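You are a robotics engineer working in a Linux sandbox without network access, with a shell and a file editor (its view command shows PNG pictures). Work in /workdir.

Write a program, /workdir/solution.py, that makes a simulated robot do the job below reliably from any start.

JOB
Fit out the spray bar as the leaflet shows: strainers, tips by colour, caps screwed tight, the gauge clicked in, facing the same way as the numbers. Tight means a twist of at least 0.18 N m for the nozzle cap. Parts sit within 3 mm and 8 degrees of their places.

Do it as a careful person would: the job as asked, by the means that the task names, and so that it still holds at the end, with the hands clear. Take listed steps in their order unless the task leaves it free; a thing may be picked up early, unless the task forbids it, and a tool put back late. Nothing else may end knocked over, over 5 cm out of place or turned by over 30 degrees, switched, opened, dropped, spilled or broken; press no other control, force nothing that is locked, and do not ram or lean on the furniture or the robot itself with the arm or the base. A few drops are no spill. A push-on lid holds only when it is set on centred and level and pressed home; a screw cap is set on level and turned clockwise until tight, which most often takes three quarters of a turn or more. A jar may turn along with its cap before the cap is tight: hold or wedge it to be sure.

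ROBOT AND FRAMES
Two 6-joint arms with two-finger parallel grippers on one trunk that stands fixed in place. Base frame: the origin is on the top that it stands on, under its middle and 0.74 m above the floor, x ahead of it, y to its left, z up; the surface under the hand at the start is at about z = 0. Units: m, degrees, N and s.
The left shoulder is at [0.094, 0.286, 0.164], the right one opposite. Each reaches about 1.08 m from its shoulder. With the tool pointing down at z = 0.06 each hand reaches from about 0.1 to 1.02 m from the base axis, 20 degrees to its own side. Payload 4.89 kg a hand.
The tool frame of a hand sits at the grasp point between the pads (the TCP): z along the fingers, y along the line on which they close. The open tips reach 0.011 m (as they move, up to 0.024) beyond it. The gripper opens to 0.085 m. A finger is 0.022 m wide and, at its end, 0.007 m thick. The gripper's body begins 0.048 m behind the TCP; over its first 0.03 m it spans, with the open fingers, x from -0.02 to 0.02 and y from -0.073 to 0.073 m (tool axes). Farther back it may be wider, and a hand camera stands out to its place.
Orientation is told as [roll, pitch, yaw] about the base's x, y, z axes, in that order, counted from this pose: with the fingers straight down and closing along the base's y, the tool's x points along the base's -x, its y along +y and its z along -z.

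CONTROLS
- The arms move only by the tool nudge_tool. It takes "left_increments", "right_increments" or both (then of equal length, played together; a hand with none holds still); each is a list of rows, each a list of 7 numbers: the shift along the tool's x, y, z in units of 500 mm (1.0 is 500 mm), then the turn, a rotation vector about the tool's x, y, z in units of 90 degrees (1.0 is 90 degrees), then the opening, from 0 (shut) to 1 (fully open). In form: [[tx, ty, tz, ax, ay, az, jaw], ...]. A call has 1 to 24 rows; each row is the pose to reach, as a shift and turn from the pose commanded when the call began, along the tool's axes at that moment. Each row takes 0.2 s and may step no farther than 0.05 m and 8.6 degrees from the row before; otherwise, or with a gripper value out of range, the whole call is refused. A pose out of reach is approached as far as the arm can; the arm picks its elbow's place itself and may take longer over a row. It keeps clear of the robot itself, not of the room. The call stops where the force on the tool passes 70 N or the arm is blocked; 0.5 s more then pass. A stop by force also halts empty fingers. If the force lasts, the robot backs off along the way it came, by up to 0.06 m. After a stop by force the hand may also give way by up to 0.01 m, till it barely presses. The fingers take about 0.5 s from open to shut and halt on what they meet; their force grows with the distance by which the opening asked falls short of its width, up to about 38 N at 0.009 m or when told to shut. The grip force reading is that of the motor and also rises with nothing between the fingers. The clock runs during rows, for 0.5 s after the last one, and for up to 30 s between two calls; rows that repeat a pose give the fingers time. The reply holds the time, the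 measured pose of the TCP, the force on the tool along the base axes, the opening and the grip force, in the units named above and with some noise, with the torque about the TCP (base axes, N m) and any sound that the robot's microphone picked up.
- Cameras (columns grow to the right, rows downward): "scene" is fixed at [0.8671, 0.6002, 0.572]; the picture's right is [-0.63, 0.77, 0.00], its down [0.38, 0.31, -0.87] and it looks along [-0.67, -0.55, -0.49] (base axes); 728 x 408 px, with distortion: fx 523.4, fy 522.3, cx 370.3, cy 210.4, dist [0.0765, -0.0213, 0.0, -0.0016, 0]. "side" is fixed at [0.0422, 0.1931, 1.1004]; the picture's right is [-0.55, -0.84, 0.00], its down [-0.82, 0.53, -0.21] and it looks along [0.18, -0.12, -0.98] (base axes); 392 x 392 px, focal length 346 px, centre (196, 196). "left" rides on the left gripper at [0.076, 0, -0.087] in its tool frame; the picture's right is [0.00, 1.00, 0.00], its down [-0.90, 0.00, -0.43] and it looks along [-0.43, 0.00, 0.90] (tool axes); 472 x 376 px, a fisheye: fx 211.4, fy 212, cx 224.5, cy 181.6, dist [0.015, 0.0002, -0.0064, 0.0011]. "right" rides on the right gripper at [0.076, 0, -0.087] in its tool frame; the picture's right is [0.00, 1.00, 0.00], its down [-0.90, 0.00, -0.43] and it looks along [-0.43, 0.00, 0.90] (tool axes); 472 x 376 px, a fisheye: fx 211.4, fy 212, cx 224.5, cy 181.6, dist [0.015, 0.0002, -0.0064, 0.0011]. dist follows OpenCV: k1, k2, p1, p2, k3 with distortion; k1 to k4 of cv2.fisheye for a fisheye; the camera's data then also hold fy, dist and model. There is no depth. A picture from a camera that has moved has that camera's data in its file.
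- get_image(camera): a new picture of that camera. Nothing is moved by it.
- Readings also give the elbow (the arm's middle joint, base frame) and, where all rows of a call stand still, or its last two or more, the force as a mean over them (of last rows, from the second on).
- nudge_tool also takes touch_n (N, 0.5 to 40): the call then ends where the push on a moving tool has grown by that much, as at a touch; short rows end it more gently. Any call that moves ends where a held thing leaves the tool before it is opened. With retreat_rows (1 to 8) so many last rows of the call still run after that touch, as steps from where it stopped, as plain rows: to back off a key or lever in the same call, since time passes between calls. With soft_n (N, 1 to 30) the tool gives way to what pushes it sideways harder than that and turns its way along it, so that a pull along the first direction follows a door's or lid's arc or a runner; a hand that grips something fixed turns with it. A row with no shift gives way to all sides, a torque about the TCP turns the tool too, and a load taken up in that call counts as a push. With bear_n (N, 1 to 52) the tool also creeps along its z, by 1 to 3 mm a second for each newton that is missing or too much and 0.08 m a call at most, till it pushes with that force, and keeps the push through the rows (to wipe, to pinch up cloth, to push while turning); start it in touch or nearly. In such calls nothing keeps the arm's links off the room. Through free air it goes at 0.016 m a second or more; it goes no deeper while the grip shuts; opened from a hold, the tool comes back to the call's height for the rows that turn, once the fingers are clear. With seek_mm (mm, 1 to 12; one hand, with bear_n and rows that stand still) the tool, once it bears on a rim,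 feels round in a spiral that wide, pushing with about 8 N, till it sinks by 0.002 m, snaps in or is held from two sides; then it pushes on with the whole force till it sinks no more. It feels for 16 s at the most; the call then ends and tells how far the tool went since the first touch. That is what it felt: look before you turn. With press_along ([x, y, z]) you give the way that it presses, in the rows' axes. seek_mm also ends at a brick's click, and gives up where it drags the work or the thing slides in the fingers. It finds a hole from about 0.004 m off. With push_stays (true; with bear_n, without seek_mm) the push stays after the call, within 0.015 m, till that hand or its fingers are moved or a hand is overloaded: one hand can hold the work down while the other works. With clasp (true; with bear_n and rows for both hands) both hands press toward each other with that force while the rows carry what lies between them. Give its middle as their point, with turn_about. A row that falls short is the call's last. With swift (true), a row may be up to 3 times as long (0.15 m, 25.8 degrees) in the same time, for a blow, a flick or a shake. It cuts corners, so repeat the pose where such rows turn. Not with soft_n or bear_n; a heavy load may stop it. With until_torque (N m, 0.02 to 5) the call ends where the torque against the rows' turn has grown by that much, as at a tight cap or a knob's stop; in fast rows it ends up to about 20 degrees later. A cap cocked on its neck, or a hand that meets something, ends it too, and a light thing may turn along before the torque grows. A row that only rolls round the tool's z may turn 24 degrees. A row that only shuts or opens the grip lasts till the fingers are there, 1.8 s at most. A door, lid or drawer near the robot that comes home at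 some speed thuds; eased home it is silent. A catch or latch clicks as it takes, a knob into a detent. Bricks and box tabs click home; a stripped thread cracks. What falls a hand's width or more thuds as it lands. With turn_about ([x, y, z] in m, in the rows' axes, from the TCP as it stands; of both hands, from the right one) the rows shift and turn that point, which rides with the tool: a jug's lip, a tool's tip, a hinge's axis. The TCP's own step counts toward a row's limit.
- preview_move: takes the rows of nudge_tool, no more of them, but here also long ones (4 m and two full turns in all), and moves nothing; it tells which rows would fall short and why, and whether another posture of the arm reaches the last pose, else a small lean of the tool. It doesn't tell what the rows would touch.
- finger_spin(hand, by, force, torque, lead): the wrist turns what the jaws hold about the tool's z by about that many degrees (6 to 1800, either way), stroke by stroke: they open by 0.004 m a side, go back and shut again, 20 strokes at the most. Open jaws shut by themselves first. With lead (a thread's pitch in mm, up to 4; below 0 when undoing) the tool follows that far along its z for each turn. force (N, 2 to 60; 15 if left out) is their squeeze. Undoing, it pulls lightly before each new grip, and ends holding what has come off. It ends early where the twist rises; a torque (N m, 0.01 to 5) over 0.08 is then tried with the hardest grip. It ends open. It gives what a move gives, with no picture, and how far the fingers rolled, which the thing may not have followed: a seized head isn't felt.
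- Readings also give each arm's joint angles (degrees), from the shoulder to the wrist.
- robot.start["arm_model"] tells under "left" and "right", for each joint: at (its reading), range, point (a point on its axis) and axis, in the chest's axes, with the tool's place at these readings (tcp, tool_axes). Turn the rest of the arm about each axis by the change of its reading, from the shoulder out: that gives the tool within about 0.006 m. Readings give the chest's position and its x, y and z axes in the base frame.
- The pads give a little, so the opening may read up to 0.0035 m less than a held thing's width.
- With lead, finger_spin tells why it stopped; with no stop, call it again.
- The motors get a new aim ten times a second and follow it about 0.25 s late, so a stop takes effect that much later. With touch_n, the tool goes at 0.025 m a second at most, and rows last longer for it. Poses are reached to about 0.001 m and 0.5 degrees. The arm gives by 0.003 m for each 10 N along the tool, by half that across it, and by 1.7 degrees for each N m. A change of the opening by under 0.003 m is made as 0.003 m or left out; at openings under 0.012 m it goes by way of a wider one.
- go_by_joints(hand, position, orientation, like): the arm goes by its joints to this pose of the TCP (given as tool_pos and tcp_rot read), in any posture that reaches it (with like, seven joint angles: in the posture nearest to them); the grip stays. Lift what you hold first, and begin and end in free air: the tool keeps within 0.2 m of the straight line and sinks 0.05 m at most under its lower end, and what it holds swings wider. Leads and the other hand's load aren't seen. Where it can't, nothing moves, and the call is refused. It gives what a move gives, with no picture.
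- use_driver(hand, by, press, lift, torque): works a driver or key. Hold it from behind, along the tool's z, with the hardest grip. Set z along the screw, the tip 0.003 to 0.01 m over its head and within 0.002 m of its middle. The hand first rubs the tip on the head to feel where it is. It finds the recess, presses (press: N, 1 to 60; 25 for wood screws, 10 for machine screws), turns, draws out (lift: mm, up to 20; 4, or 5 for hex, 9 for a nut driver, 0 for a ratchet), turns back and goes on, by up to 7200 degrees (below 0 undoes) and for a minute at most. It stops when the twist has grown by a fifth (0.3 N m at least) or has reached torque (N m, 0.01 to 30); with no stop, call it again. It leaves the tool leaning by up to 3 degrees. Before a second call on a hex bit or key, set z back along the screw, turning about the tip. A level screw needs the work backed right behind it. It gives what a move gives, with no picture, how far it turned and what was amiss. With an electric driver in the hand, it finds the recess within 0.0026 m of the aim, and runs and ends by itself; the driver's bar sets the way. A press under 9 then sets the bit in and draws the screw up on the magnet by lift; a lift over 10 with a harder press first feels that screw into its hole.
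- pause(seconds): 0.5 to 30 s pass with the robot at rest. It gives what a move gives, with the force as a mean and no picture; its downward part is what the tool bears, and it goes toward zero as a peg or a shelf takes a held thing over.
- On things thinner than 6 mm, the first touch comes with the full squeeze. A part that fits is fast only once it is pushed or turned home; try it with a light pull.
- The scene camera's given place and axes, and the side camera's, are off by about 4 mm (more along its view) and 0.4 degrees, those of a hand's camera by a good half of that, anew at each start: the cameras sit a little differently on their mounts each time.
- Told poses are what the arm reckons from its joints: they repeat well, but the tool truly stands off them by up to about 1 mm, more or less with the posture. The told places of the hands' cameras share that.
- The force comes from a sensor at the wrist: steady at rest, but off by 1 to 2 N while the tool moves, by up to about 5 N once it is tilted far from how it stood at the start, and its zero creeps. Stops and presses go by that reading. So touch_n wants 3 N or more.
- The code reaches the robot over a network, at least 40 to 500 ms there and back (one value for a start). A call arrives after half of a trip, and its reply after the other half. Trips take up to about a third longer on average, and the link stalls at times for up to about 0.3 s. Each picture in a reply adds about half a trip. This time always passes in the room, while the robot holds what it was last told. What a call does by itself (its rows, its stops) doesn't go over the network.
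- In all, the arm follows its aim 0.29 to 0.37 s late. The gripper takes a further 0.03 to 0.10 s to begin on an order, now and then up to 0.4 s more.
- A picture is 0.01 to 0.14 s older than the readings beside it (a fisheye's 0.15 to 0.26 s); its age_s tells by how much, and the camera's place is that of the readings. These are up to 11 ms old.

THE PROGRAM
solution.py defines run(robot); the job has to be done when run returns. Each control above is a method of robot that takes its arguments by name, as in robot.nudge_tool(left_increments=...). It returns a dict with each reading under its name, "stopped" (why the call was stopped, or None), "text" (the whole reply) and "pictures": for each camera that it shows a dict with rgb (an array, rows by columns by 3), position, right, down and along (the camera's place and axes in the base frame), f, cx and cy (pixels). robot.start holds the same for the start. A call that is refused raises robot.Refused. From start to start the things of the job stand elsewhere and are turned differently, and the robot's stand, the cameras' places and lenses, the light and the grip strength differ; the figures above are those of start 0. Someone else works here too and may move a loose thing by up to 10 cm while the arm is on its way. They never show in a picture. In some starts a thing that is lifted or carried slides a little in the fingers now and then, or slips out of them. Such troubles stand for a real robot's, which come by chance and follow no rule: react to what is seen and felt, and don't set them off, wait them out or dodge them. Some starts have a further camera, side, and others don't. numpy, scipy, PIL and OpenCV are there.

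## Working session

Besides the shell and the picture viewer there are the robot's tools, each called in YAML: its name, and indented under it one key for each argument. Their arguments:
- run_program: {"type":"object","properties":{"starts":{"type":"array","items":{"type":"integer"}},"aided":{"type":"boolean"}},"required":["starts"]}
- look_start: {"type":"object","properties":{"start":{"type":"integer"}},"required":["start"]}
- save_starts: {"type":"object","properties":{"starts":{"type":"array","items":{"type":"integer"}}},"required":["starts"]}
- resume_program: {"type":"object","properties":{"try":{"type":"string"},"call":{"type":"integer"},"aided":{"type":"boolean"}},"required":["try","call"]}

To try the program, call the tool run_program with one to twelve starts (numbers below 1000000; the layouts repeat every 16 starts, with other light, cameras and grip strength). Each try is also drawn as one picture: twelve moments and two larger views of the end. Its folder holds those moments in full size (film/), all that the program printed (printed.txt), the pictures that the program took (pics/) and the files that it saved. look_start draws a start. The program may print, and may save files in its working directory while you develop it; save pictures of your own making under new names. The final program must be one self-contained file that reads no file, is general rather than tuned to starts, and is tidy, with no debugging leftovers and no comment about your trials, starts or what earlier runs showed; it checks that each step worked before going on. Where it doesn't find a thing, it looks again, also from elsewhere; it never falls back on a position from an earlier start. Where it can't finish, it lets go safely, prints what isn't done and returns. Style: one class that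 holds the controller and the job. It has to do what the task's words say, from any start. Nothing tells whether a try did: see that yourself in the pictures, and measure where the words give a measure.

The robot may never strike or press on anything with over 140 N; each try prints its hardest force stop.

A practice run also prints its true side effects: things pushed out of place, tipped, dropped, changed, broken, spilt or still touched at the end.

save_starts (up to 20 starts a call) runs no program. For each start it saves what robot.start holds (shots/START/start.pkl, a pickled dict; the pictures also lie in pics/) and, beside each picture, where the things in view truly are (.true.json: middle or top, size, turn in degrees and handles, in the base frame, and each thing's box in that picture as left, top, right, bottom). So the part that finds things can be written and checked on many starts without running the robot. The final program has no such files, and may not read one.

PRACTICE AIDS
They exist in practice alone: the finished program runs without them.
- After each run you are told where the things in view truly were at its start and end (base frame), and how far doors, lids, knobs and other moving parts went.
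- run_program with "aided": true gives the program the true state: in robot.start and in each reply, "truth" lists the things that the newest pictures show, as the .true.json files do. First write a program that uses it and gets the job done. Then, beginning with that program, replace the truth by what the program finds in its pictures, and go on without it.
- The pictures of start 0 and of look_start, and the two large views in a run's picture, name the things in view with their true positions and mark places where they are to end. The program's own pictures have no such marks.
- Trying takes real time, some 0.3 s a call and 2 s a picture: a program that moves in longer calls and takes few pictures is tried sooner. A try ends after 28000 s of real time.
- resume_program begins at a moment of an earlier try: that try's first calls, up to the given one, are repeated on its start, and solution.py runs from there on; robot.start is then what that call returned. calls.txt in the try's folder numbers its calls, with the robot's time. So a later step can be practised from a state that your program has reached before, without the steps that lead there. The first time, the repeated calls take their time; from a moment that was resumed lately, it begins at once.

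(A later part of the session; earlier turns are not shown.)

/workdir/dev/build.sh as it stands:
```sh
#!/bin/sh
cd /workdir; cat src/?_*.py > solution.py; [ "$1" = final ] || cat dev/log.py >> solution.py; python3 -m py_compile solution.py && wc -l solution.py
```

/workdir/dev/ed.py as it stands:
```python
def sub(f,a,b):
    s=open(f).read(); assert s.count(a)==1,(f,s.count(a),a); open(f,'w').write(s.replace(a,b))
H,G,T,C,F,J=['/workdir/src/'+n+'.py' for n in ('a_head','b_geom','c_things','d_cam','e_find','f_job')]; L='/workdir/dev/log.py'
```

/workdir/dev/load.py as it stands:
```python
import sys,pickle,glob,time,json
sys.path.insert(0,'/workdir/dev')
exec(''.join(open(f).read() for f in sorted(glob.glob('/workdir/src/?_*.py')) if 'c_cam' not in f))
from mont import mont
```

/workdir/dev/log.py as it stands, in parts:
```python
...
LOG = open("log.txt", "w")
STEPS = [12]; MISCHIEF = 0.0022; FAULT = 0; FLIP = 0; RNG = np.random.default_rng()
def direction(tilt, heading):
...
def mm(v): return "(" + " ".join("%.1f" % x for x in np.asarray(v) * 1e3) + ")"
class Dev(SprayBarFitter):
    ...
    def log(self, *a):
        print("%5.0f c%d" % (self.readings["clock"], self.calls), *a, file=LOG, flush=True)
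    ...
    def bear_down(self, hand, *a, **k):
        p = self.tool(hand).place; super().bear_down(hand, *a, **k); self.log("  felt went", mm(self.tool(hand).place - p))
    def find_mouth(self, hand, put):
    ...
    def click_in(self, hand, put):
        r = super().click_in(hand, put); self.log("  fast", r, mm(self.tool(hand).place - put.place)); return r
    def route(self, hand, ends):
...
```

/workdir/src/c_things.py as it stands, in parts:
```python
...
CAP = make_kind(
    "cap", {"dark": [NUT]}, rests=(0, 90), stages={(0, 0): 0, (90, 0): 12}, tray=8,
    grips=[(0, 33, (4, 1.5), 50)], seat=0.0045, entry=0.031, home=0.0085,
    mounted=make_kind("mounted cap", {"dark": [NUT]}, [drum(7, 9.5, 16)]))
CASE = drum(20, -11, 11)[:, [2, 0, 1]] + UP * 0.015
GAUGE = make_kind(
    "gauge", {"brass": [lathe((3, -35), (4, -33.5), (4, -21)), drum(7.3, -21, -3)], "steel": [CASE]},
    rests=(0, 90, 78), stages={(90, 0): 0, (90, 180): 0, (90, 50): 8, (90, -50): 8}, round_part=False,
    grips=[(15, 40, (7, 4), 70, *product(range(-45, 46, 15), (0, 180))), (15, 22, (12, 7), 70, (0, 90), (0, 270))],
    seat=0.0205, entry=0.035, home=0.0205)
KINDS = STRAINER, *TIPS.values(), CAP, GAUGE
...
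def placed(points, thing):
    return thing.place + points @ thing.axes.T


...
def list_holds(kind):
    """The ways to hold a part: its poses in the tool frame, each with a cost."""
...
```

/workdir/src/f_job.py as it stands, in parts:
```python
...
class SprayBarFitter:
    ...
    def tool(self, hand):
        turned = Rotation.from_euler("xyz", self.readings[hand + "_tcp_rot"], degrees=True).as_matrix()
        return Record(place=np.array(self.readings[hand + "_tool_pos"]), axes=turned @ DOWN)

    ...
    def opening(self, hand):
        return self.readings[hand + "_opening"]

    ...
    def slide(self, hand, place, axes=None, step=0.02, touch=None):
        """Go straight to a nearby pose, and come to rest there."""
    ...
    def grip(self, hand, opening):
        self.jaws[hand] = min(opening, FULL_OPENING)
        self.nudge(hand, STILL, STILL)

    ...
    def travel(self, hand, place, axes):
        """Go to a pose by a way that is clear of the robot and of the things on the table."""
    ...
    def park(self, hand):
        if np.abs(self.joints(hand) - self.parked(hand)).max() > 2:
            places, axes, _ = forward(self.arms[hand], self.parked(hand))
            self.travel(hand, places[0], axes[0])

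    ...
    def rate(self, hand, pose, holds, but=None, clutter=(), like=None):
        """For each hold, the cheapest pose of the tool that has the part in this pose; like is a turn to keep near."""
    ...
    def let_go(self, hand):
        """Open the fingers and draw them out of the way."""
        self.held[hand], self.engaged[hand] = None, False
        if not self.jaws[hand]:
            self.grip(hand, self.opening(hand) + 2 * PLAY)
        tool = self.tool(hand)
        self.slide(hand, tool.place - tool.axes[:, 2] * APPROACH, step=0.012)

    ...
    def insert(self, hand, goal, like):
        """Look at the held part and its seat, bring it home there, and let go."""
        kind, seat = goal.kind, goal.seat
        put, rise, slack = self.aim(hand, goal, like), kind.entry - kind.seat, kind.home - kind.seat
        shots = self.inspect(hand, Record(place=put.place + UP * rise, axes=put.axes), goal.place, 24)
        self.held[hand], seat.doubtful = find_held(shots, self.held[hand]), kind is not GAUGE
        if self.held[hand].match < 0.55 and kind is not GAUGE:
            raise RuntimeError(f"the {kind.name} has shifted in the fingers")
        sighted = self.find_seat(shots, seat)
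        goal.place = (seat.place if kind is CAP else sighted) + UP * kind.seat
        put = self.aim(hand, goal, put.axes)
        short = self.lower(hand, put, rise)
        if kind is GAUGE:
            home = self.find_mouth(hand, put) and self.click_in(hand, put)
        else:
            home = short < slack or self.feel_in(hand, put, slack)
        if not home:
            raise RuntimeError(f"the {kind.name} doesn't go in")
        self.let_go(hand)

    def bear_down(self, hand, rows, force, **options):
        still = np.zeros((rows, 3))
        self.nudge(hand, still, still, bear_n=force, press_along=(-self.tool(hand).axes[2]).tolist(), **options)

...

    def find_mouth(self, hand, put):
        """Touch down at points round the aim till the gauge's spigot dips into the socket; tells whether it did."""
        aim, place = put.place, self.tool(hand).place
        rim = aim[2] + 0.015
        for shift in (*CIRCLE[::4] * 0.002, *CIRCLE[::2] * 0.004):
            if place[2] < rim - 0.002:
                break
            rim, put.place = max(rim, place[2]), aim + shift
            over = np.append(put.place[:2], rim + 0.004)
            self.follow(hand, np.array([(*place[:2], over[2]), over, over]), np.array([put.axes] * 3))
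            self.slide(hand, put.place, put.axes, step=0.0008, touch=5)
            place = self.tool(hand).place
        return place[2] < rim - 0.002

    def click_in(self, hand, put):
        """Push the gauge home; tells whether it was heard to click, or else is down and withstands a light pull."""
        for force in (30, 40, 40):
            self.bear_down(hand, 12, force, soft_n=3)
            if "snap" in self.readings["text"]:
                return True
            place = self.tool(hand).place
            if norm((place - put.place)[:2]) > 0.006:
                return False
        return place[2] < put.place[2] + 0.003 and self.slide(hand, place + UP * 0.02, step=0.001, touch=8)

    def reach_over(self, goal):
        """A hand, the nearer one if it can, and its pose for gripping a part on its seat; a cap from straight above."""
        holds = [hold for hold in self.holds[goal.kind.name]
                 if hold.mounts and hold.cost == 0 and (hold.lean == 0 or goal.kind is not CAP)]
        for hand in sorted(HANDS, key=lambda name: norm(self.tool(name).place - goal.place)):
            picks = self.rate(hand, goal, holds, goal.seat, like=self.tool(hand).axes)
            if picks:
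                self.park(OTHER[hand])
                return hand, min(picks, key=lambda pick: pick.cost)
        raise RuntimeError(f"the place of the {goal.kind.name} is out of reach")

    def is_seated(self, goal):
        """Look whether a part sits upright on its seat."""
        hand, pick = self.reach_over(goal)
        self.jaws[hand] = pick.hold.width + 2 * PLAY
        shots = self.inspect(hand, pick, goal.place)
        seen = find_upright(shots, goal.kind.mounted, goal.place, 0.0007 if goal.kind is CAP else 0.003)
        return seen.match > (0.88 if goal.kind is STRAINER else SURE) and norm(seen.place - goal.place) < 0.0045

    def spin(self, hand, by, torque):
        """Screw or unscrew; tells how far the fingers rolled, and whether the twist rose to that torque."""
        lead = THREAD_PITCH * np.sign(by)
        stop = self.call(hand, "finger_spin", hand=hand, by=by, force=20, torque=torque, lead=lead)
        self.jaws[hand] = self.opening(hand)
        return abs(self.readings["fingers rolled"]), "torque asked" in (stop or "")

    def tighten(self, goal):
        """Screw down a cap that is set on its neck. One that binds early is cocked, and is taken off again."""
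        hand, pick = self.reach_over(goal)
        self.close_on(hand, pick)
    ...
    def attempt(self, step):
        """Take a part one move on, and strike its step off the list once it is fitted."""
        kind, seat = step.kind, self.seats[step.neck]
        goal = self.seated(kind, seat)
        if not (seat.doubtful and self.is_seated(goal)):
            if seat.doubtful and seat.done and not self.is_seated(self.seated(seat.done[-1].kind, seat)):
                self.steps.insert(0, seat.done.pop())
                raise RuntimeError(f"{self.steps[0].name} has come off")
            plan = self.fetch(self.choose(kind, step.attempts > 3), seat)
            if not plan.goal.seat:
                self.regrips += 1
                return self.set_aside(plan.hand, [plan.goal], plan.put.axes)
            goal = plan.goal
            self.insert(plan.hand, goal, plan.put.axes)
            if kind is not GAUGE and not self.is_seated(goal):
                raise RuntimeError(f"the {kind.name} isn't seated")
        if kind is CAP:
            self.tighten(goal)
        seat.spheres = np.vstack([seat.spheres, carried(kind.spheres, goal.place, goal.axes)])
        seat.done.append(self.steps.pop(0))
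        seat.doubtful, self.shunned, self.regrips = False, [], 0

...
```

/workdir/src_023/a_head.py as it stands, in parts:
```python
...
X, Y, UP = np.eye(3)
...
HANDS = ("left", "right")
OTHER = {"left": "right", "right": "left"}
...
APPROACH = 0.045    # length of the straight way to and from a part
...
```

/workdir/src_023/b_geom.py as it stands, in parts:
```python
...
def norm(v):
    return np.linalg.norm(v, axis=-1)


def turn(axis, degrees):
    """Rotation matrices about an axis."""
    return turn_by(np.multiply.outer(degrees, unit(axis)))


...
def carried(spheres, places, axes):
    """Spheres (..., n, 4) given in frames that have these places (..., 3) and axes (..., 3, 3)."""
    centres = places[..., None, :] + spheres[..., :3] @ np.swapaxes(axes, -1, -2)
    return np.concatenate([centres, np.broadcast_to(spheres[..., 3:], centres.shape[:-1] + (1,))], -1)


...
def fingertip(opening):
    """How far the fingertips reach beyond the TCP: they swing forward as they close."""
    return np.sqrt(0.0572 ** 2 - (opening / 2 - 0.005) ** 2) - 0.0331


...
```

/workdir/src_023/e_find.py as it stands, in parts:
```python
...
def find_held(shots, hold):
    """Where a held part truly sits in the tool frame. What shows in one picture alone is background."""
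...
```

```bash
cd /workdir && for f in runs/025_start*/log.txt; do echo "== $f"; grep "lowered short\|mouth\|fast\|SETBACK" $f | head -8 | cut -c1-120; done; sed -n 1,75p runs/025_start96/log.txt | cut -c1-200
```

```text
== runs/025_start101/log.txt
   89 c29   lowered short 14.0 F [-0.3, -1.0, -0.5]
  110 c39   mouth True touches 5 (-0.3 -2.7 12.4)
  114 c40   fast True (1.3 0.1 -0.1)
== runs/025_start103/log.txt
   78 c25   lowered short -0.0 F [-0.1, 0.6, 0.7]
  126 c45   lowered short 14.5 F [1.9, -1.6, 3.0]
  138 c51   mouth True touches 3 (-1.1 2.0 10.5)
  142 c52   fast True (0.7 -0.1 -0.6)
== runs/025_start107/log.txt
   85 c28   lowered short 12.6 F [1.4, 0.3, 2.4]
   85 c28   mouth True touches 0 (0.0 0.5 12.6)
   88 c29   fast True (0.9 0.6 0.1)
== runs/025_start65/log.txt
   87 c31   lowered short 13.8 F [-0.5, -1.2, 0.5]
  103 c39   mouth True touches 4 (-1.8 -0.6 11.1)
  106 c40   fast True (1.1 -1.5 0.0)
== runs/025_start73/log.txt
   88 c30   lowered short 13.9 F [-0.3, -2.5, -1.8]
  113 c42   mouth True touches 6 (0.6 -1.7 12.9)
  117 c43   fast True (0.4 0.6 1.4)
== runs/025_start74/log.txt
   84 c29   lowered short 12.5 F [0.6, 0.6, -0.5]
   84 c29   mouth True touches 0 (0.6 0.4 12.5)
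   87 c30   fast True (1.6 0.7 -0.2)
== runs/025_start76/log.txt
   86 c31   lowered short 13.1 F [0.0, 0.6, 0.0]
   95 c35   mouth True touches 2 (1.2 1.6 11.8)
   98 c36   fast True (0.7 -0.0 -0.7)
== runs/025_start77/log.txt
   97 c31   lowered short 13.6 F [-0.3, 0.7, 0.7]
  119 c41   mouth True touches 5 (-1.6 -2.3 11.3)
  122 c42   fast True (0.3 -0.8 -1.0)
== runs/025_start80/log.txt
   59 c20 !! SETBACK the gauge slipped out of the fingers.
  128 c46   lowered short 10.6 F [0.0, -0.6, 0.0]
  128 c46   mouth True touches 0 (-0.2 -0.1 10.6)
  132 c47   fast True (0.5 -0.3 -0.3)
== runs/025_start96/log.txt
   86 c28   lowered short 15.1 F [1.5, -0.3, 1.1]
  104 c36   mouth True touches 4 (-2.1 0.3 11.3)
  110 c38 !! SETBACK the gauge slipped out of the fingers.
  228 c67 !! SETBACK the fingers met something on their way to the gauge.
  262 c78 !! SETBACK the gauge isn't where it was seen.
  386 c115 !! SETBACK the fingers missed the gauge.
  467 c137 !! SETBACK the gauge isn't seen clearly.
  510 c146 !! SETBACK the fingers missed the gauge.
== runs/025_start98/log.txt
   94 c30   lowered short 13.2 F [-0.6, 1.6, -0.2]
  108 c36   mouth True touches 3 (-0.4 1.8 11.3)
  111 c37   fast True (0.8 0.4 -0.6)
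== runs/025_start99/log.txt
   98 c29   lowered short 13.6 F [0.7, 1.1, 0.8]
  103 c31   mouth True touches 1 (2.3 1.0 10.3)
  106 c32   fast True (1.5 1.0 -1.5)
   24 c12 stock p4 eyes ['(0.7 -1.4 0.9)', '(2.1 2.6 -0.3)'] socket (298.1 -173.5 74.5) gau[447, -84]0.97
   24 c12 == gauge 5 try 0 real 75
   24 c12   plan left c4.0(1.9 1.8 0.3) lean-50 w40 tilt 40>50 
   48 c16   inspect p5-6 [[-10, 119, -58], [22, -39, -58]] base 46
   48 c16   locate gauge (448.9 -82.5 10.9) t90 h50 m0.97 TRUE-est (0.1 0.5 0.1) t90 y140
   48 c16   dial [ 0.  0. -1.]
   48 c16   plan left c4.0(1.9 1.8 0.3) lean-50 w40 tilt 40>50 
   64 c19   closed op 40.0 off (0.5 0.7 0.2)
   78 c25   inspect p7-8 [[-69, -40, -95], [-68, 60, -95]] base 26
   78 c25   held d (0.2 0.0 0.1) turn [-0.   0.1  0. ] m0.95 tilt 0.1 TRUE-old(tool) (0.5 -0.3 0.7) t0 y-91
   78 c25   upright socket (300.0 -172.0 74.6) m0.98 d (1.9 1.5 0.1) 
   82 c28     > stopped in row 11 (left hand): TOUCH on   F [1.5, -0.3, 1.1] op 0.04
   86 c28   lowered short 15.1 F [1.5, -0.3, 1.1]
   87 c30     > stopped in row 9 (left hand): TOUCH on t  F [1.4, -0.2, 0.2] op 0.04
   91 c32     > stopped in row 9 (left hand): TOUCH on t  F [1.4, -0.4, 1.2] op 0.04
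   96 c34     > stopped in row 10 (left hand): TOUCH on   F [0.9, -1.5, -0.7] op 0.04
  100 c36     > stopped in row 14 (left hand): TOUCH on   F [1.5, -1.1, 0.0] op 0.04
  104 c36   mouth True touches 4 (-2.1 0.3 11.3)
  107 c37   felt went (1.6 -0.2 -15.1)
  107 c38     > stopped in row 10 (left hand): the held thing left the tool;   F [3.0, -4.8, -1.6] op 0.022
  110 c38 !! SETBACK the gauge slipped out of the fingers.
  114 c40 == gauge 5 try 1 real 223
  137 c51 stock p12 eyes ['(0.7 -1.4 0.9)', '(2.1 2.6 -0.3)'] socket (300.0 -172.0 74.5) gau[269, 379]0.79
  137 c51   plan left c10.3(4.9 4.2 1.2) lean-40 w40 tilt 50>48 
  160 c55   inspect p13-14 [[-7, 100, -57], [-7, -80, -56]] base 53
  160 c55   locate gauge (334.3 383.0 10.9) t90 h-69 m0.81 TRUE-est (-35.3 -555.0 88.1) t2 y-89
  160 c55   locate gauge (334.6 378.9 10.9) t90 h-72 m0.80 TRUE-est (-35.6 -550.9 88.1) t2 y-89
  160 c55   dial [0. 0. 1.]
  160 c55   plan left c18.3(15.8 1.5 1.1) lean-30 w40 tilt 60>33 
  180 c59   inspect p15-16 [[15, -100, -68], [16, 80, -68]] base 47
  180 c59   locate gauge (322.2 420.9 30.6) t7 h100 m0.44 TRUE-est (-23.2 -592.9 68.4) t2 y-89
  180 c59   locate gauge (338.7 375.9 11.0) t90 h-65 m0.80 TRUE-est (-39.7 -547.9 88.0) t2 y-89
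  180 c59   locate gauge (338.9 372.7 11.0) t90 h-65 m0.79 TRUE-est (-39.9 -544.7 88.0) t2 y-89
  180 c59   dial [0. 0. 1.]
  180 c59   plan right c10.0(2.0 0.1 1.0) lean-80 w40 tilt 10>10 STAGE (410.0 -70.0 11.0) t90
  211 c65   inspect p17-18 [[-13, 121, -60], [17, -40, -61]] base 46
  211 c65   locate gauge (338.3 389.6 10.8) t90 h-62 m0.79 TRUE-est (-39.3 -561.6 88.2) t2 y-89
  211 c65   locate gauge (339.7 387.7 10.8) t90 h-60 m0.80 TRUE-est (-40.7 -559.7 88.2) t2 y-89
  211 c65   dial [0. 0. 1.]
  211 c65   plan right c7.2(0.7 0.3 1.2) lean-90 w40 tilt 0>0 STAGE (410.0 -70.0 11.0) t90
  224 c67     > stopped in row 15 (right hand): TOUCH on  F [-0.7, -0.5, 1.5] op 0.0504
  228 c67   closed op 50.4 off (-0.2 0.5 5.0)
  228 c67 !! SETBACK the fingers met something on their way to the gauge.
  230 c68 == gauge 5 try 2 real 384
  230 c68   plan right c7.8(2.2 0.3 0.4) lean-90 w40 tilt 0>0 STAGE (410.0 -70.0 11.0) t90
  236 c72   inspect p19-20 [[-15, 21, -60], [15, -60, -60]] base 27
  236 c72   locate gauge (331.4 401.2 16.8) t78 h-67 m0.80 TRUE-est (-32.4 -573.2 82.2) t2 y-89
  236 c72   locate gauge (331.6 402.6 16.8) t78 h-64 m0.80 TRUE-est (-32.6 -574.6 82.2) t2 y-89
  236 c72   dial [ 0.9   0.44 -0.  ]
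  236 c72   plan left c15.3(6.4 1.1 5.8) lean-20 w22 tilt 58>20 
  262 c78   inspect p21-22 [[-7, 100, -55], [-6, -80, -55]] base 51
  262 c78   locate gauge (321.5 419.9 30.7) t6 h132 m0.44 TRUE-est (-22.5 -591.9 68.3) t2 y-89
  262 c78   locate gauge (307.1 430.7 16.8) t78 h142 m0.41 TRUE-est (-8.1 -602.7 82.2) t2 y-89
  262 c78 !! SETBACK the gauge isn't where it was seen.
  262 c78 == gauge 5 try 3 real 435
  311 c100 stock p32 eyes ['(0.7 -1.4 0.9)', '(2.1 2.6 -0.3)'] socket (300.0 -172.0 74.5) gau[320, 420]0.21
  311 c100   plan right c2.0(1.4 0.3 0.4) lean0 w40 tilt 9>15 
  341 c106   inspect p33-34 [[-15, 119, -60], [-14, -62, -60]] base 50
  341 c106   locate gauge (339.2 387.4 10.9) t90 h-62 m0.79 TRUE-est (-40.2 -559.4 88.1) t2 y-89
  341 c106   locate gauge (340.8 383.0 11.0) t90 h-63 m0.79 TRUE-est (-41.8 -555.0 88.0) t2 y-89
  341 c106   dial [0. 0. 1.]
  341 c106   plan right c11.7(5.2 0.4 1.1) lean-80 w40 tilt 10>10 STAGE (185.0 -65.0 11.0) t90
  368 c112   inspect p35-36 [[-13, -41, -60], [-14, 120, -60]] base 47
  368 c112   locate gauge (336.8 390.9 10.8) t90 h-63 m0.80 TRUE-est (-37.8 -562.9 88.2) t2 y-89
  368 c112   locate gauge (338.3 387.2 10.9) t90 h-63 m0.79 TRUE-est (-39.3 -559.2 88.1) t2 y-89
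  368 c112   dial [0. 0. 1.]
  368 c112   plan right c9.2(2.8 0.1 1.3) lean-80 w40 tilt 10>10 STAGE (185.0 -65.0 11.0) t90
  386 c115   closed op 48.8 off (0.5 -0.8 0.1)
  386 c115 !! SETBACK the fingers missed the gauge.
  390 c117 == gauge 5 try 4 real 599
  390 c117   plan right c8.6(0.5 0.3 2.6) lean90 w40 tilt 0>0 STAGE (410.0 -70.0 11.0) t90
  402 c122   inspect p37-38 [[15, -20, -60], [-16, 60, -85]] base 25
  402 c122   locate gauge (322.9 417.0 35.0) t0 h0 m0.87 TRUE-est (-23.9 -589.0 64.0) t2 y-89
  402 c122   locate gauge (322.3 417.8 35.0) t0 h0 m0.84 TRUE-est (-23.3 -589.8 64.0) t2 y-89
  402 c122   dial [-0.95  0.3   0.  ]
```

```bash
cd /workdir && python3 - <<'E'
import glob,re
for f in sorted(glob.glob('runs/02[0-5]_start*/log.txt')):
    t=open(f).read(); i=t.find('== gauge')
    if i<0: continue
    t=t[i:]
    out=[]
    for l in t.split('\n'):
        if 'upright socket' in l: out.append('|')
        m=re.search(r'felt went (.*)',l)
        if m: out.append(m[1])
        m=re.search(r'snap F \[.*, (.*)\] op (.*)',l)
        if m: out.append('SNAP %s op%s'%m.groups())
        if 'SETBACK' in l and ('slip' in l or 'go in' in l): out.append(l.split('gauge')[-1][:10])
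    print(f[5:-8],*out)
E
grep -n "def fingertip" -A8 src/*.py; grep -n "def gripper_pieces" -A22 src/*.py
```

```text
020_start64 | SNAP 21.4 op0.04 (0.2 -0.3 -15.4)
020_start65 | SNAP 28.3 op0.0388 (1.2 -1.5 -13.0)
020_start66 | SNAP 25.8 op0.04 (0.4 0.7 -11.3)
020_start67 | SNAP 28.2 op0.0384 (0.7 -0.3 -11.3)
020_start69  slipped o | SNAP 26.4 op0.0384 (1.2 0.2 -13.4)
020_start71 | SNAP 27.4 op0.04 (0.5 0.2 -11.1)
020_start73 | SNAP 29.3 op0.0384 (2.8 -0.3 -14.3)
020_start74 | (1.3 0.2 -0.9) (1.4 -1.2 -8.4)  doesn't g | (2.9 -6.5 -5.8) (4.1 -6.4 -14.2) | SNAP 28.5 op0.0385 (1.0 0.5 -12.9)
020_start76 | (1.2 0.8 -12.9)
020_start77 | SNAP 25.5 op0.04 (1.3 0.2 -14.4)
020_start78 | (0.8 0.0 -11.2)
022_start70
022_start72 | SNAP 26.6 op0.0385 (0.5 -0.1 -12.2)
022_start75 | SNAP 28.1 op0.0402 (1.0 -0.1 -13.7)
022_start79
022_start80 | (-3.7 -0.3 -4.1)  slipped o | SNAP 26.6 op0.0397 (0.1 -0.1 -13.0)
022_start83 | SNAP 26.5 op0.0384 (0.8 0.0 -14.4)
022_start84 | SNAP 27.9 op0.0389 (0.7 0.4 -12.5)
022_start85 | SNAP 25.2 op0.04 (0.5 0.3 -11.6)
022_start89 | SNAP 27.2 op0.0385 (0.8 0.7 -11.6)
022_start92 | SNAP 28.2 op0.0389 (1.2 0.9 -10.5)
023_start100 | SNAP 29.4 op0.0387 (1.1 1.3 -10.6)
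023_start101 | (2.8 -4.2 -3.3) (4.0 -3.2 -2.5)  doesn't g | SNAP 24.7 op0.04 (0.4 -0.4 -11.9)
023_start102  slipped o | SNAP 30.9 op0.04 (0.9 -0.2 -11.1)
023_start103 | SNAP 27.4 op0.0399 (0.3 0.2 -13.4)
023_start104 | SNAP 27.2 op0.0387 (0.5 -0.3 -11.5)
023_start105 | SNAP 27.8 op0.0383 (0.3 0.4 -11.7)
023_start106 | SNAP 26.7 op0.0385 (0.4 -0.1 -11.9)
023_start107 | SNAP 26.7 op0.04 (-0.1 -0.6 -12.8)
023_start96 | SNAP 26.3 op0.04 (0.3 0.0 -13.3)
023_start97 | SNAP 30.2 op0.0387 (1.2 -0.8 -12.1)
023_start98 | (0.6 0.5 -1.9) (2.6 -2.6 -14.7)  slipped o | (0.4 1.9 -2.2) (0.2 0.0 -0.4) SNAP 33.6 op0.0397 (-1.1 0.5 -14.8)
023_start99 | SNAP 27.3 op0.0389 (0.5 0.1 -12.3)
024_start101 | SNAP 27.1 op0.04 (0.5 0.2 -10.9)
024_start103 | SNAP 28.7 op0.0384 (0.5 0.0 -11.0)
024_start107 | SNAP 29.3 op0.04 (-0.1 -0.2 -12.4)
024_start65 | (2.8 -1.8 -1.2) (1.3 -0.2 -1.1) (0.5 -0.1 -0.2)  doesn't g | SNAP 30.5 op0.0385 (0.8 0.1 -10.1)
024_start73 | SNAP 28.6 op0.0384 (1.2 0.5 -10.7)
024_start74 | SNAP 27.5 op0.0385 (0.9 0.6 -10.4)
024_start80 | SNAP 26.4 op0.04 (0.2 -0.8 -12.2)
024_start96 | SNAP 27.4 op0.04 (0.1 0.0 -12.7)
024_start98 | SNAP 26.8 op0.0384 (0.4 0.5 -11.4)
024_start99 | SNAP 29.0 op0.0384 (0.2 0.4 -10.3)
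025_start101 | SNAP 27.6 op0.0397 (0.6 1.0 -12.5)
025_start103 | SNAP 28.9 op0.0384 (0.8 -0.3 -11.1)
025_start107 | SNAP 27.4 op0.04 (0.9 0.1 -12.5)
025_start65 | SNAP 25.0 op0.0388 (0.9 -0.9 -11.1)
025_start73 | SNAP 29.6 op0.0384 (0.8 0.5 -11.5)
025_start74 | SNAP 27.6 op0.0385 (1.0 0.3 -12.7)
025_start76 | SNAP 27.7 op0.0384 (0.5 0.1 -12.5)
025_start77 | SNAP 25.6 op0.0383 (0.9 -0.2 -12.3)
025_start80  slipped o | SNAP 27.2 op0.0384 (0.7 -0.2 -10.9)
025_start96 | (1.6 -0.2 -15.1)  slipped o
025_start98 | SNAP 29.1 op0.0384 (0.2 0.3 -11.9)
025_start99 | SNAP 28.9 op0.0384 (1.2 0.0 -11.8)
src/b_geom.py:137:def fingertip(opening):
src/b_geom.py-138-    """How far the fingertips reach beyond the TCP: they swing forward as they close."""
src/b_geom.py-139-    return np.sqrt(0.0572 ** 2 - (opening / 2 - 0.005) ** 2) - 0.0331
src/b_geom.py-140-
src/b_geom.py-141-
src/b_geom.py-142-def gripper_pieces(opening):
src/b_geom.py-143-    """Corners of convex shapes that hide what the gripper hides, in the tool frame."""
src/b_geom.py-144-    tip, half = fingertip(opening), opening / 2
src/b_geom.py-145-    pad = box((-0.0115, half - 0.0003, tip - 0.04), (0.0115, half + 0.008, tip))
src/b_geom.py:142:def gripper_pieces(opening):
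src/b_geom.py-143-    """Corners of convex shapes that hide what the gripper hides, in the tool frame."""
src/b_geom.py-144-    tip, half = fingertip(opening), opening / 2
src/b_geom.py-145-    pad = box((-0.0115, half - 0.0003, tip - 0.04), (0.0115, half + 0.008, tip))
src/b_geom.py-146-    back = np.vstack([box((-0.012, half + 0.004, tip - 0.007), (0.012, half + 0.011, tip - 0.006)),
src/b_geom.py-147-                      box((-0.014, half + 0.004, tip - 0.04), (0.014, half + 0.026, tip - 0.035))])
src/b_geom.py-148-    links = np.vstack([box((-0.015, half - 0.002, tip - 0.045), (0.015, half + 0.04, tip - 0.04)),
src/b_geom.py-149-                       box((-0.022, 0.004, -0.07), (0.022, 0.08, -0.05))])
src/b_geom.py-150-    body = box((-0.023, -0.1, -0.14), (0.023, 0.1, -0.046))
src/b_geom.py-151-    return [body] + [piece * [1, side, 1] for piece in (pad, back, links) for side in (1, -1)]
src/b_geom.py-152-
src/b_geom.py-153-
src/b_geom.py-154-def hand_spheres(opening):
src/b_geom.py-155-    """Spheres that cover the gripper, its camera and the wrist, in the tool frame; fingers first."""
src/b_geom.py-156-    tip, half = fingertip(opening) / MM, opening / 2 / MM
src/b_geom.py-157-    finger = [(x, half + 3.5, tip - 2.7, 3.5) for x in (-8.3, 0, 8.3)]
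src/b_geom.py-158-    finger += [(x, half + 7, tip - back, 7) for x in (-4.5, 4.5) for back in (11, 22)]
src/b_geom.py-159-    finger += [(0, half + 7, tip - 33, 11), (0, half + 13, tip - 48, 16),
src/b_geom.py-160-               (0, 37 + 0.55 * half, tip - 74, 19), (0, 56, tip - 102, 20)]
src/b_geom.py-161-    body = [(0, 0, -72, 26), (81, 0, -103, 27), (-43, 0, -98, 23), (-43, 0, -125, 23)]
src/b_geom.py-162-    body += [(0, 0, -back, 41) for back in (100, 130, 165, 200, 250)]
src/b_geom.py-163-    return np.array(finger + [(x, -y, z, r) for x, y, z, r in finger] + body) * MM
src/b_geom.py-164-
```

View /workdir/runs/025_start96/film.png

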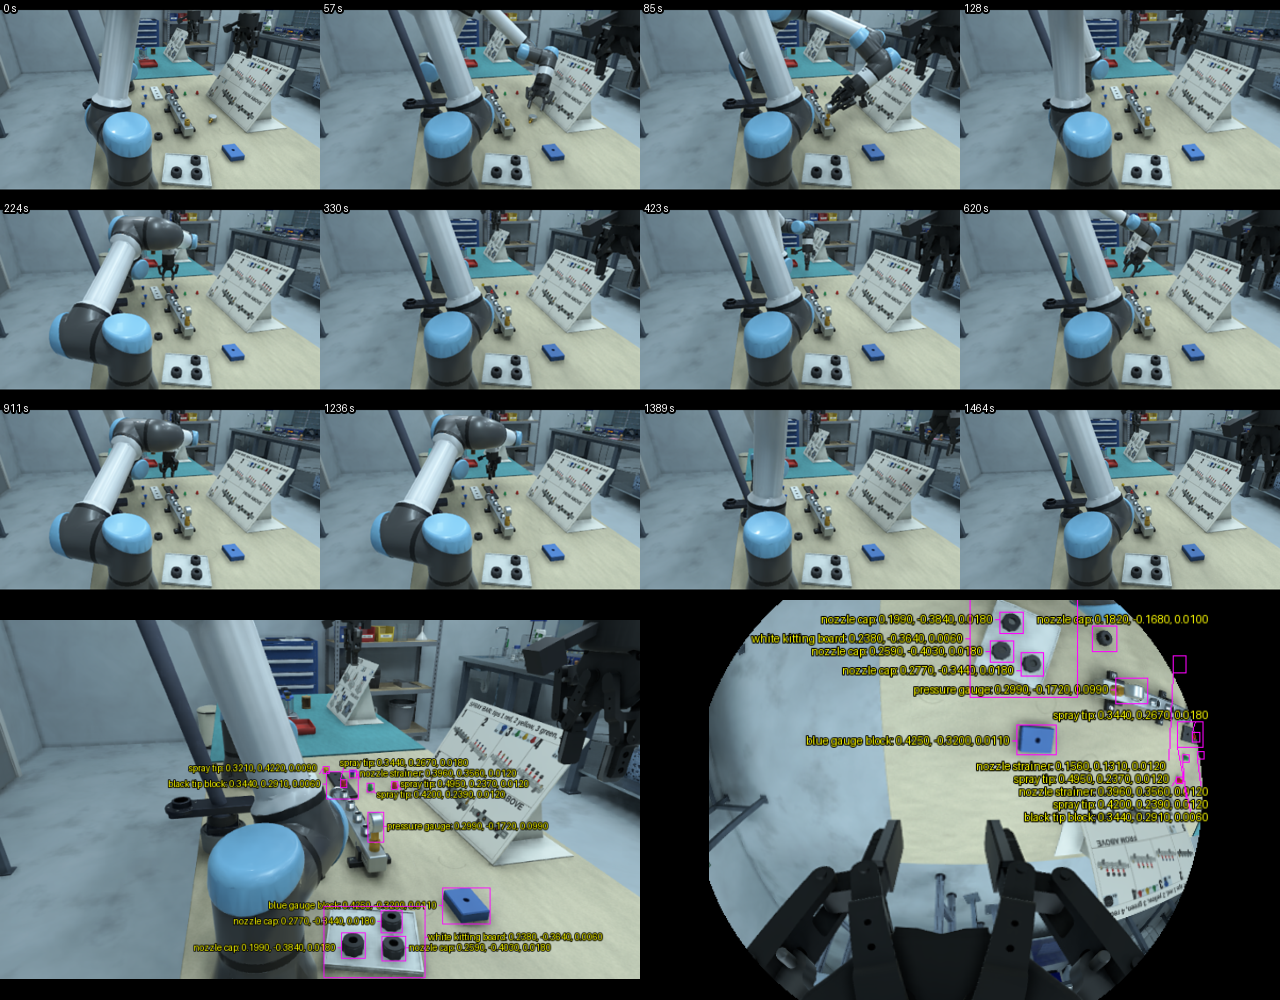

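```bash
cd /workdir && for r in 020_start76 020_start78 020_start74 020_start64; do echo == $r; grep -A12 "upright socket" runs/$r/log.txt | cut -c1-200 | tail -22; done; grep -n "def rate" -B1 -A3 src/f_job.py | head; sed -n 1,60p dev/sim.py
```

```text
== 020_start76
 1294 c435   upright socket (298.5 -172.9 74.7) m0.94 d (0.5 0.4 0.2) 
 1294 c436     >  stops so far: 1, the hardest at 74 N F [-1.5, -2.7, -0.1] op 0.0399
 1297 c437     >  stops so far: 1, the hardest at 74 N F [-1.3, -2.9, 0.1] op 0.0399
 1298 c438     > stopped in row 10 (right hand): TOUCH on stops so far: 1, the hardest at 74 N F [-0.9, -2.8, -0.4] op 0.0399
 1301 c438   lowered short 15.2 F [-0.9, -2.8, -0.4]
 1301 c439     >  heard: snap|stops so far: 1, the hardest at 74 N F [0.0, -3.2, 25.0] op 0.0399
 1304 c439   felt went (1.2 0.8 -12.9)
 1304 c439   fast True (1.7 0.5 2.3)
 1304 c440     >  stops so far: 1, the hardest at 74 N F [-1.3, -3.1, 0.7] op 0.0495
 1306 c441     >  stops so far: 1, the hardest at 74 N F [-1.7, -2.8, 0.2] op 0.0501
 1308 c442     >  stops so far: 1, the hardest at 74 N F [-0.1, 0.1, -0.4] op 0.0495
 1312 c442 END real 2002 left 0
== 020_start78
 1130 c378   upright socket (300.3 -171.8 74.1) m0.97 d (1.9 1.1 -0.4) 
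 1130 c379     >  stops so far: 1, the hardest at 70 N F [0.1, -0.5, -0.5] op 0.0389
 1133 c380     >  stops so far: 1, the hardest at 70 N F [-0.9, -0.2, -0.2] op 0.0389
 1134 c381     > stopped in row 14 (left hand): TOUCH on  stops so far: 1, the hardest at 70 N F [-2.7, -1.3, 0.1] op 0.0389
 1138 c381   lowered short 11.2 F [-2.7, -1.3, 0.1]
 1138 c382     >  heard: snap|stops so far: 1, the hardest at 70 N F [-2.1, 1.2, 27.9] op 0.0389
 1141 c382   felt went (0.8 0.0 -11.2)
 1141 c382   fast True (-0.3 -0.9 0.0)
 1141 c383     >  stops so far: 1, the hardest at 70 N F [-0.4, -0.6, 0.1] op 0.0487
 1143 c384     >  stops so far: 1, the hardest at 70 N F [-0.3, -0.6, -1.0] op 0.0487
 1145 c384 !! SETBACK the left hand fell short of its aim.
 1145 c384 == gauge 5 try 1 real 1776
 1145 c385     >  stops so far: 1, the hardest at 70 N F [0.7, -1.2, 0.1] op 0.0487
== 020_start74
--
 1080 c341   upright socket (299.1 -172.5 74.4) m0.96 d (-2.4 -1.7 -0.1) 
 1085 c344     > stopped in row 9 (right hand): TOUCH on   F [0.2, 1.0, 1.2] op 0.0396
 1087 c344   lowered short 16.5 F [0.2, 1.0, 1.2]
 1091 c345   felt went (2.9 -6.5 -5.8)
 1094 c346   felt went (4.1 -6.4 -14.2)
 1097 c347 !! SETBACK the right hand fell short of its aim.
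 1110 c352     > stopped in row 10 (right hand): TOUCH on  F [1.9, 0.4, -0.2] op 0.0387
 1114 c352   lowered short 0.3 F [1.9, 0.4, -0.2]
 1117 c354 == gauge 5 try 3 real 1728
 1117 c354   plan right c6.7(1.9 3.6 1.3) lean-50 w40 tilt 40>50 
 1123 c358   inspect p85-86 [[-22, 79, -57], [-60, -100, -103]] base 50
 1123 c358   locate gauge (413.9 -54.4 10.8) t90 h109 m0.97 TRUE-est (1.1 -1.6 0.2) t90 y-160
 1123 c358   dial [-0.  0. -1.] True
--
 1144 c366   upright socket (299.6 -172.4 74.3) m0.96 d (0.5 0.1 -0.2) 
 1148 c369     > stopped in row 11 (right hand): TOUCH on  F [1.4, 1.2, -0.1] op 0.0385
 1151 c369   lowered short 14.5 F [1.4, 1.2, -0.1]
 1151 c370     >  heard: snap F [0.5, 2.7, 28.5] op 0.0385
 1154 c370   felt went (1.0 0.5 -12.9)
 1154 c370   fast True (1.5 1.0 1.6)
 1162 c373 END real 1788 left 0
== 020_start64
 1198 c340   upright socket (300.3 -172.1 74.2) m0.97 d (1.8 1.6 -0.3) 
 1203 c343     > stopped in row 16 (left hand): TOUCH on   F [-3.9, 0.5, -1.5] op 0.04
 1207 c343   lowered short 10.8 F [-3.9, 0.5, -1.5]
 1207 c344     >  heard: snap F [-3.0, 1.1, 21.4] op 0.04
 1210 c344   felt went (0.2 -0.3 -15.4)
 1210 c344   fast True (0.2 0.0 -4.6)
 1215 c346 !! SETBACK the left hand fell short of its aim.
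 1215 c346 == gauge 5 try 1 real 1798
 1239 c357 stock p88 eyes ['(2.3 -0.3 0.9)', '(-1.1 3.1 1.6)'] socket (300.3 -172.1 74.5) 
 1239 c357 !! SETBACK no gauge is found.
 1239 c357 == gauge 5 try 2 real 1827
 1261 c367 stock p92 eyes ['(2.3 -0.3 0.9)', '(-1.1 3.1 1.6)'] socket (300.3 -172.1 74.5) 
 1261 c367 !! SETBACK no gauge is found.
207-
208:    def rate(self, hand, pose, holds, but=None, clutter=(), like=None):
209-        """For each hold, the cheapest pose of the tool that has the part in this pose; like is a turn to keep near."""
210-        spins = pose.axes @ turn(UP, np.arange(0, 360, 15 if pose.kind.round else 360))
211-        axes = spins @ np.array([hold.axes.T for hold in holds])[:, None]
# kinematic dry run of the whole job; usage: sim.py [-move] layouts...
exec(open('/workdir/dev/t10.py').read().split("if __name__ ")[0].rsplit("if __name__",1)[0])
_clutter=find_clutter
class Sim(SprayBarFitter):
    def set(self,hand,**k):
        self.readings={**self.readings,**{hand+'_'+a:b for a,b in k.items()}}
    def follow(self,hand,places,axes,touch=None):
        q=inverse(self.arms[hand],places,axes); assert np.isfinite(q).all()
        op=self.jaws[hand] or self.opening(hand); fake(self,hand,q[-1],op); self.rows+=len(places); return False
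    def grip(self,hand,op):
        self.jaws[hand]=min(op,FULL_OPENING); self.set(hand,opening=self.jaws[hand] or self.width)
    def close_on(self,hand,pick): self.width=pick.hold.width; super().close_on(hand,pick)
    def photograph(self,hand): return Record(eye=placed(CAMERA_EYE,self.tool(hand)))
    def develop(self,p): return p
    def inspect(self,hand,pose,target,spread=52):
        r=super().inspect(hand,pose,target,spread); b=angle(r[0].eye-target,r[1].eye-target)
        if b<spread-12: self.notes.append('base %.0f at %s'%(b,(target*1e3).round()))
        return r
    def take_stock(self,photos): pass
    def find_again(self,shots,part): return 0
    def find_seat(self,shots,seat): return seat.place
    def feel_in(self,*a): return True
    def click_in(self,*a): return True
    def spin(self,*a): return 600,True
    def report(self,n): self.notes.append(self.steps[0].name+': '+n)
    def insert(self,hand,goal,like): super().insert(hand,goal,like); goal.seat.has=goal.kind
    def is_seated(self,goal):
        super().is_seated(goal); return getattr(goal.seat,'has',None) is goal.kind
    def fetch(self,part,seat):
        pl=super().fetch(part,seat)
        if pl.cost>6.5: self.notes.append(f'{self.steps[0].name} {(part.place*1e3).round().astype(int)} '+desc(pl))
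        return pl
find_held=lambda shots,h:Record(**{**vars(h),"match":1})
find_upright=lambda shots,kind,place,rise:Record(match=1,place=place)
def build(s,rng=None):
    global find_clutter
    J=setup(s); J.__class__=Sim; J.rows=0; J.notes=[]
    for x in J.seats: x.done=[]; x.doubtful=False
    tips=[p for p in J.loose if 'tip' in p.kind.name]
    for p in tips:
        k=max(TIPS.values(),key=lambda k:agreement(gather(J.overview,k,p.place,True),Record(kind=k,place=p.place,axes=p.axes))); p.kind=k
    for p in J.loose: p.tries=0; p.home=Record(**vars(p))
    def fc(shots,part,margin):
        # parts already taken away still show in the overview: blank them
        S=J.overview
        gone=[p.home for p in J.all if not any(p is q for q in J.loose) or p.home.place is not p.place]
        S=[Record(**{**vars(x),'hand':np.any([x.hand]+[J.sil(i,x,g) for g in gone],0)}) for i,x in enumerate(S)]
        return _clutter(S,part,0.005)
    memo={}
    J.sil=lambda i,x,g: memo[i,id(g)] if (i,id(g)) in memo else memo.setdefault((i,id(g)),silhouette(x,g,0.005))
    J.all=list(J.loose); find_clutter=fc
    for h in HANDS: fake(J,h,J.parked(h),0.085)
    return J
if __name__=='__main__':
  for s in map(int,sys.argv[1:]):
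    t0=time.time(); J=build(s)
    try: J.work()
    except RuntimeError as e: J.notes.append('STOP '+str(e))
    try: [J.park(h) for h in HANDS]
    except RuntimeError as e: J.notes.append('PARK '+str(e))
```

```bash
cd /workdir && python3 - <<'E'
exec(open('dev/ed.py').read())
s=open(J).read()
a=s.index('    def click_in(self'); b=s.index('    def is_seated(self')
s=s[:a]+'''    def click_in(self, hand, put):
        """Push the held gauge home, unless the fingers slide down it or stray; tells whether it was heard to click."""
        for force in (30, 40):
            self.bear_down(hand, 12, force, soft_n=3)
            clicked, off = "snap" in self.readings["text"], self.tool(hand).place - put.place
            if clicked or off[2] < 0.002 or norm(off[:2]) > 0.005:
                break
        return clicked

    def reach_over(self, goal):
        """A hand, the nearer one if it can, and its pose for gripping a part on its seat.
        A cap is taken from straight above, and so is the gauge, by its faces."""
        holds = [hold for hold in self.holds[goal.kind.name] if hold.mounts and hold.width < 0.035
                 and (hold.lean == 0 or goal.kind not in (CAP, GAUGE))]
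        least = min(hold.cost for hold in holds)
        holds = [hold for hold in holds if hold.cost == least]
        for hand in sorted(HANDS, key=lambda name: norm(self.tool(name).place - goal.place)):
            picks = self.rate(hand, goal, holds, goal.seat, like=self.tool(hand).axes)
            if picks:
                self.park(OTHER[hand])
                return hand, min(picks, key=lambda pick: pick.cost)
        raise RuntimeError(f"the place of the {goal.kind.name} is out of reach")

    def press_home(self, goal):
        """Feel whether the gauge was left standing in its socket, which squares it up, and if so press on its top."""
        seat = goal.seat
        seat.spheres = np.vstack([seat.spheres[:1], carried(GAUGE.spheres, goal.place + UP * 0.005, goal.axes)])
        hand, pick = self.reach_over(goal)
        self.jaws[hand] = 0.06
        self.travel(hand, pick.place + UP * APPROACH, pick.axes)
        self.engaged[hand] = True
        self.slide(hand, pick.place + UP * 0.007, step=0.003, touch=6)
        self.grip(hand, 0)
        standing = self.opening(hand) > pick.hold.width / 2
        self.let_go(hand)
        if not standing:
            seat.spheres, seat.doubtful = seat.spheres[:1], False
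            return False
        top = goal.place + UP * (CASE[:, 2].max() + fingertip(0))
        self.grip(hand, 0)
        self.slide(hand, top, step=0.0012, touch=5)
        self.bear_down(hand, 12, 45)
        home = "snap" in self.readings["text"] or abs(self.tool(hand).place[2] - top[2]) < 0.002
        self.slide(hand, top + UP * APPROACH)
        if not home:
            raise RuntimeError("the gauge doesn't click in")
        return True

'''+s[b:]
open(J,'w').write(s)
sub(J,'''        self.held[hand], seat.doubtful = find_held(shots, self.held[hand]), kind is not GAUGE
''','''        self.held[hand], seat.doubtful = find_held(shots, self.held[hand]), True
''')
sub(J,'''        if not (seat.doubtful and self.is_seated(goal)):
''','''        if not (seat.doubtful and (self.press_home if kind is GAUGE else self.is_seated)(goal)):
''')
sub(L,'''        r = super().click_in(hand, put); self.log(''','''        if SLIP and len(self.shunned) < 2:
            mode = RNG.integers(0, 5); deep = RNG.uniform(0.002, 0.009)
            if mode: self.slide(hand, np.append(self.tool(hand).place[:2], put.place[2] + deep - 0.004), step=0.0006, touch=RNG.uniform(14, 24))
            self.log("  SLIP mode", mode, mm(self.tool(hand).place - put.place), self.readings[hand + "_wrist_force"], "snap" in self.readings["text"])
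            if mode == 4:
                t = self.tool(hand); R = turn(UP, RNG.choice([-25, 25])); c = placed(self.held[hand].place, t)
                self.slide(hand, c + R @ (t.place - c), R @ t.axes)
            if mode == 1: return False
            self.held[hand] = None; self.grip(hand, self.opening(hand) + 0.008); self.robot.pause(seconds=1.0); self.state(); raise RuntimeError("slip for a test")
        r = super().click_in(hand, put); self.log(''')
sub(L,'''    def find_mouth(self''','''    def state(self):
        t = self.robot.get_image(camera="scene").get("truth"); t = (t if isinstance(t, list) else t["things"]) if t else []
        self.log("  GAUGE", [(x["centre"], x["yaw"], x["tilt"]) for x in t if x["name"] == "pressure gauge"])
    def press_home(self, goal):
        self.state(); grip = self.grip
        def g(hand, op): grip(hand, op); self.log("  grip", op, "->", self.opening(hand), mm(self.tool(hand).place - goal.place), self.readings[hand + "_wrist_force"])
        self.grip = g
        try: r = super().press_home(goal); self.log("  pressed", r); return r
        finally: del self.grip; self.state()
    def find_mouth(self''')
sub(L,'MISCHIEF = 0.0022;','MISCHIEF = 0; SLIP = 1;')
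sub(L,'self.log("  felt went", mm(self.tool(hand).place - p))','self.log("  felt went", mm(self.tool(hand).place - p), "z %.1f" % (self.tool(hand).place[2] * 1e3))')
E
dev/build.sh; python3 - <<'E'
exec(open('/workdir/dev/offl.py').read())
for k in KINDS:
    holds=[h for h in list_holds(k) if h.mounts and h.width<0.035 and (h.lean==0 or k not in (CAP,GAUGE))]
    l=min(h.cost for h in holds); hs=[h for h in holds if h.cost==l]
    print(k.name,l,len(hs),len([h for h in list_holds(k) if h.mounts and h.cost==0 and (h.lean==0 or k is not CAP)]), [(h.place.round(4),h.axes.round(2).tolist()) for h in hs][:2] if k is GAUGE else '')
print(CASE[:,2].max(),fingertip(0))
E
```

```text
1642 solution.py
strainer 0.0 11 11 
red tip 0.0 3 3 
yellow tip 0.0 3 3 
green tip 0.0 3 3 
cap 0.0 1 1 
gauge 4.0 2 16 [(array([0.    , 0.    , 0.0268]), [[-0.0, -1.0, 0.0], [-1.0, 0.0, 0.0], [0.0, 0.0, -1.0]]), (array([0.    , 0.    , 0.0268]), [[0.0, 1.0, 0.0], [1.0, -0.0, 0.0], [0.0, 0.0, -1.0]])]
0.035 0.023881049481384607
```

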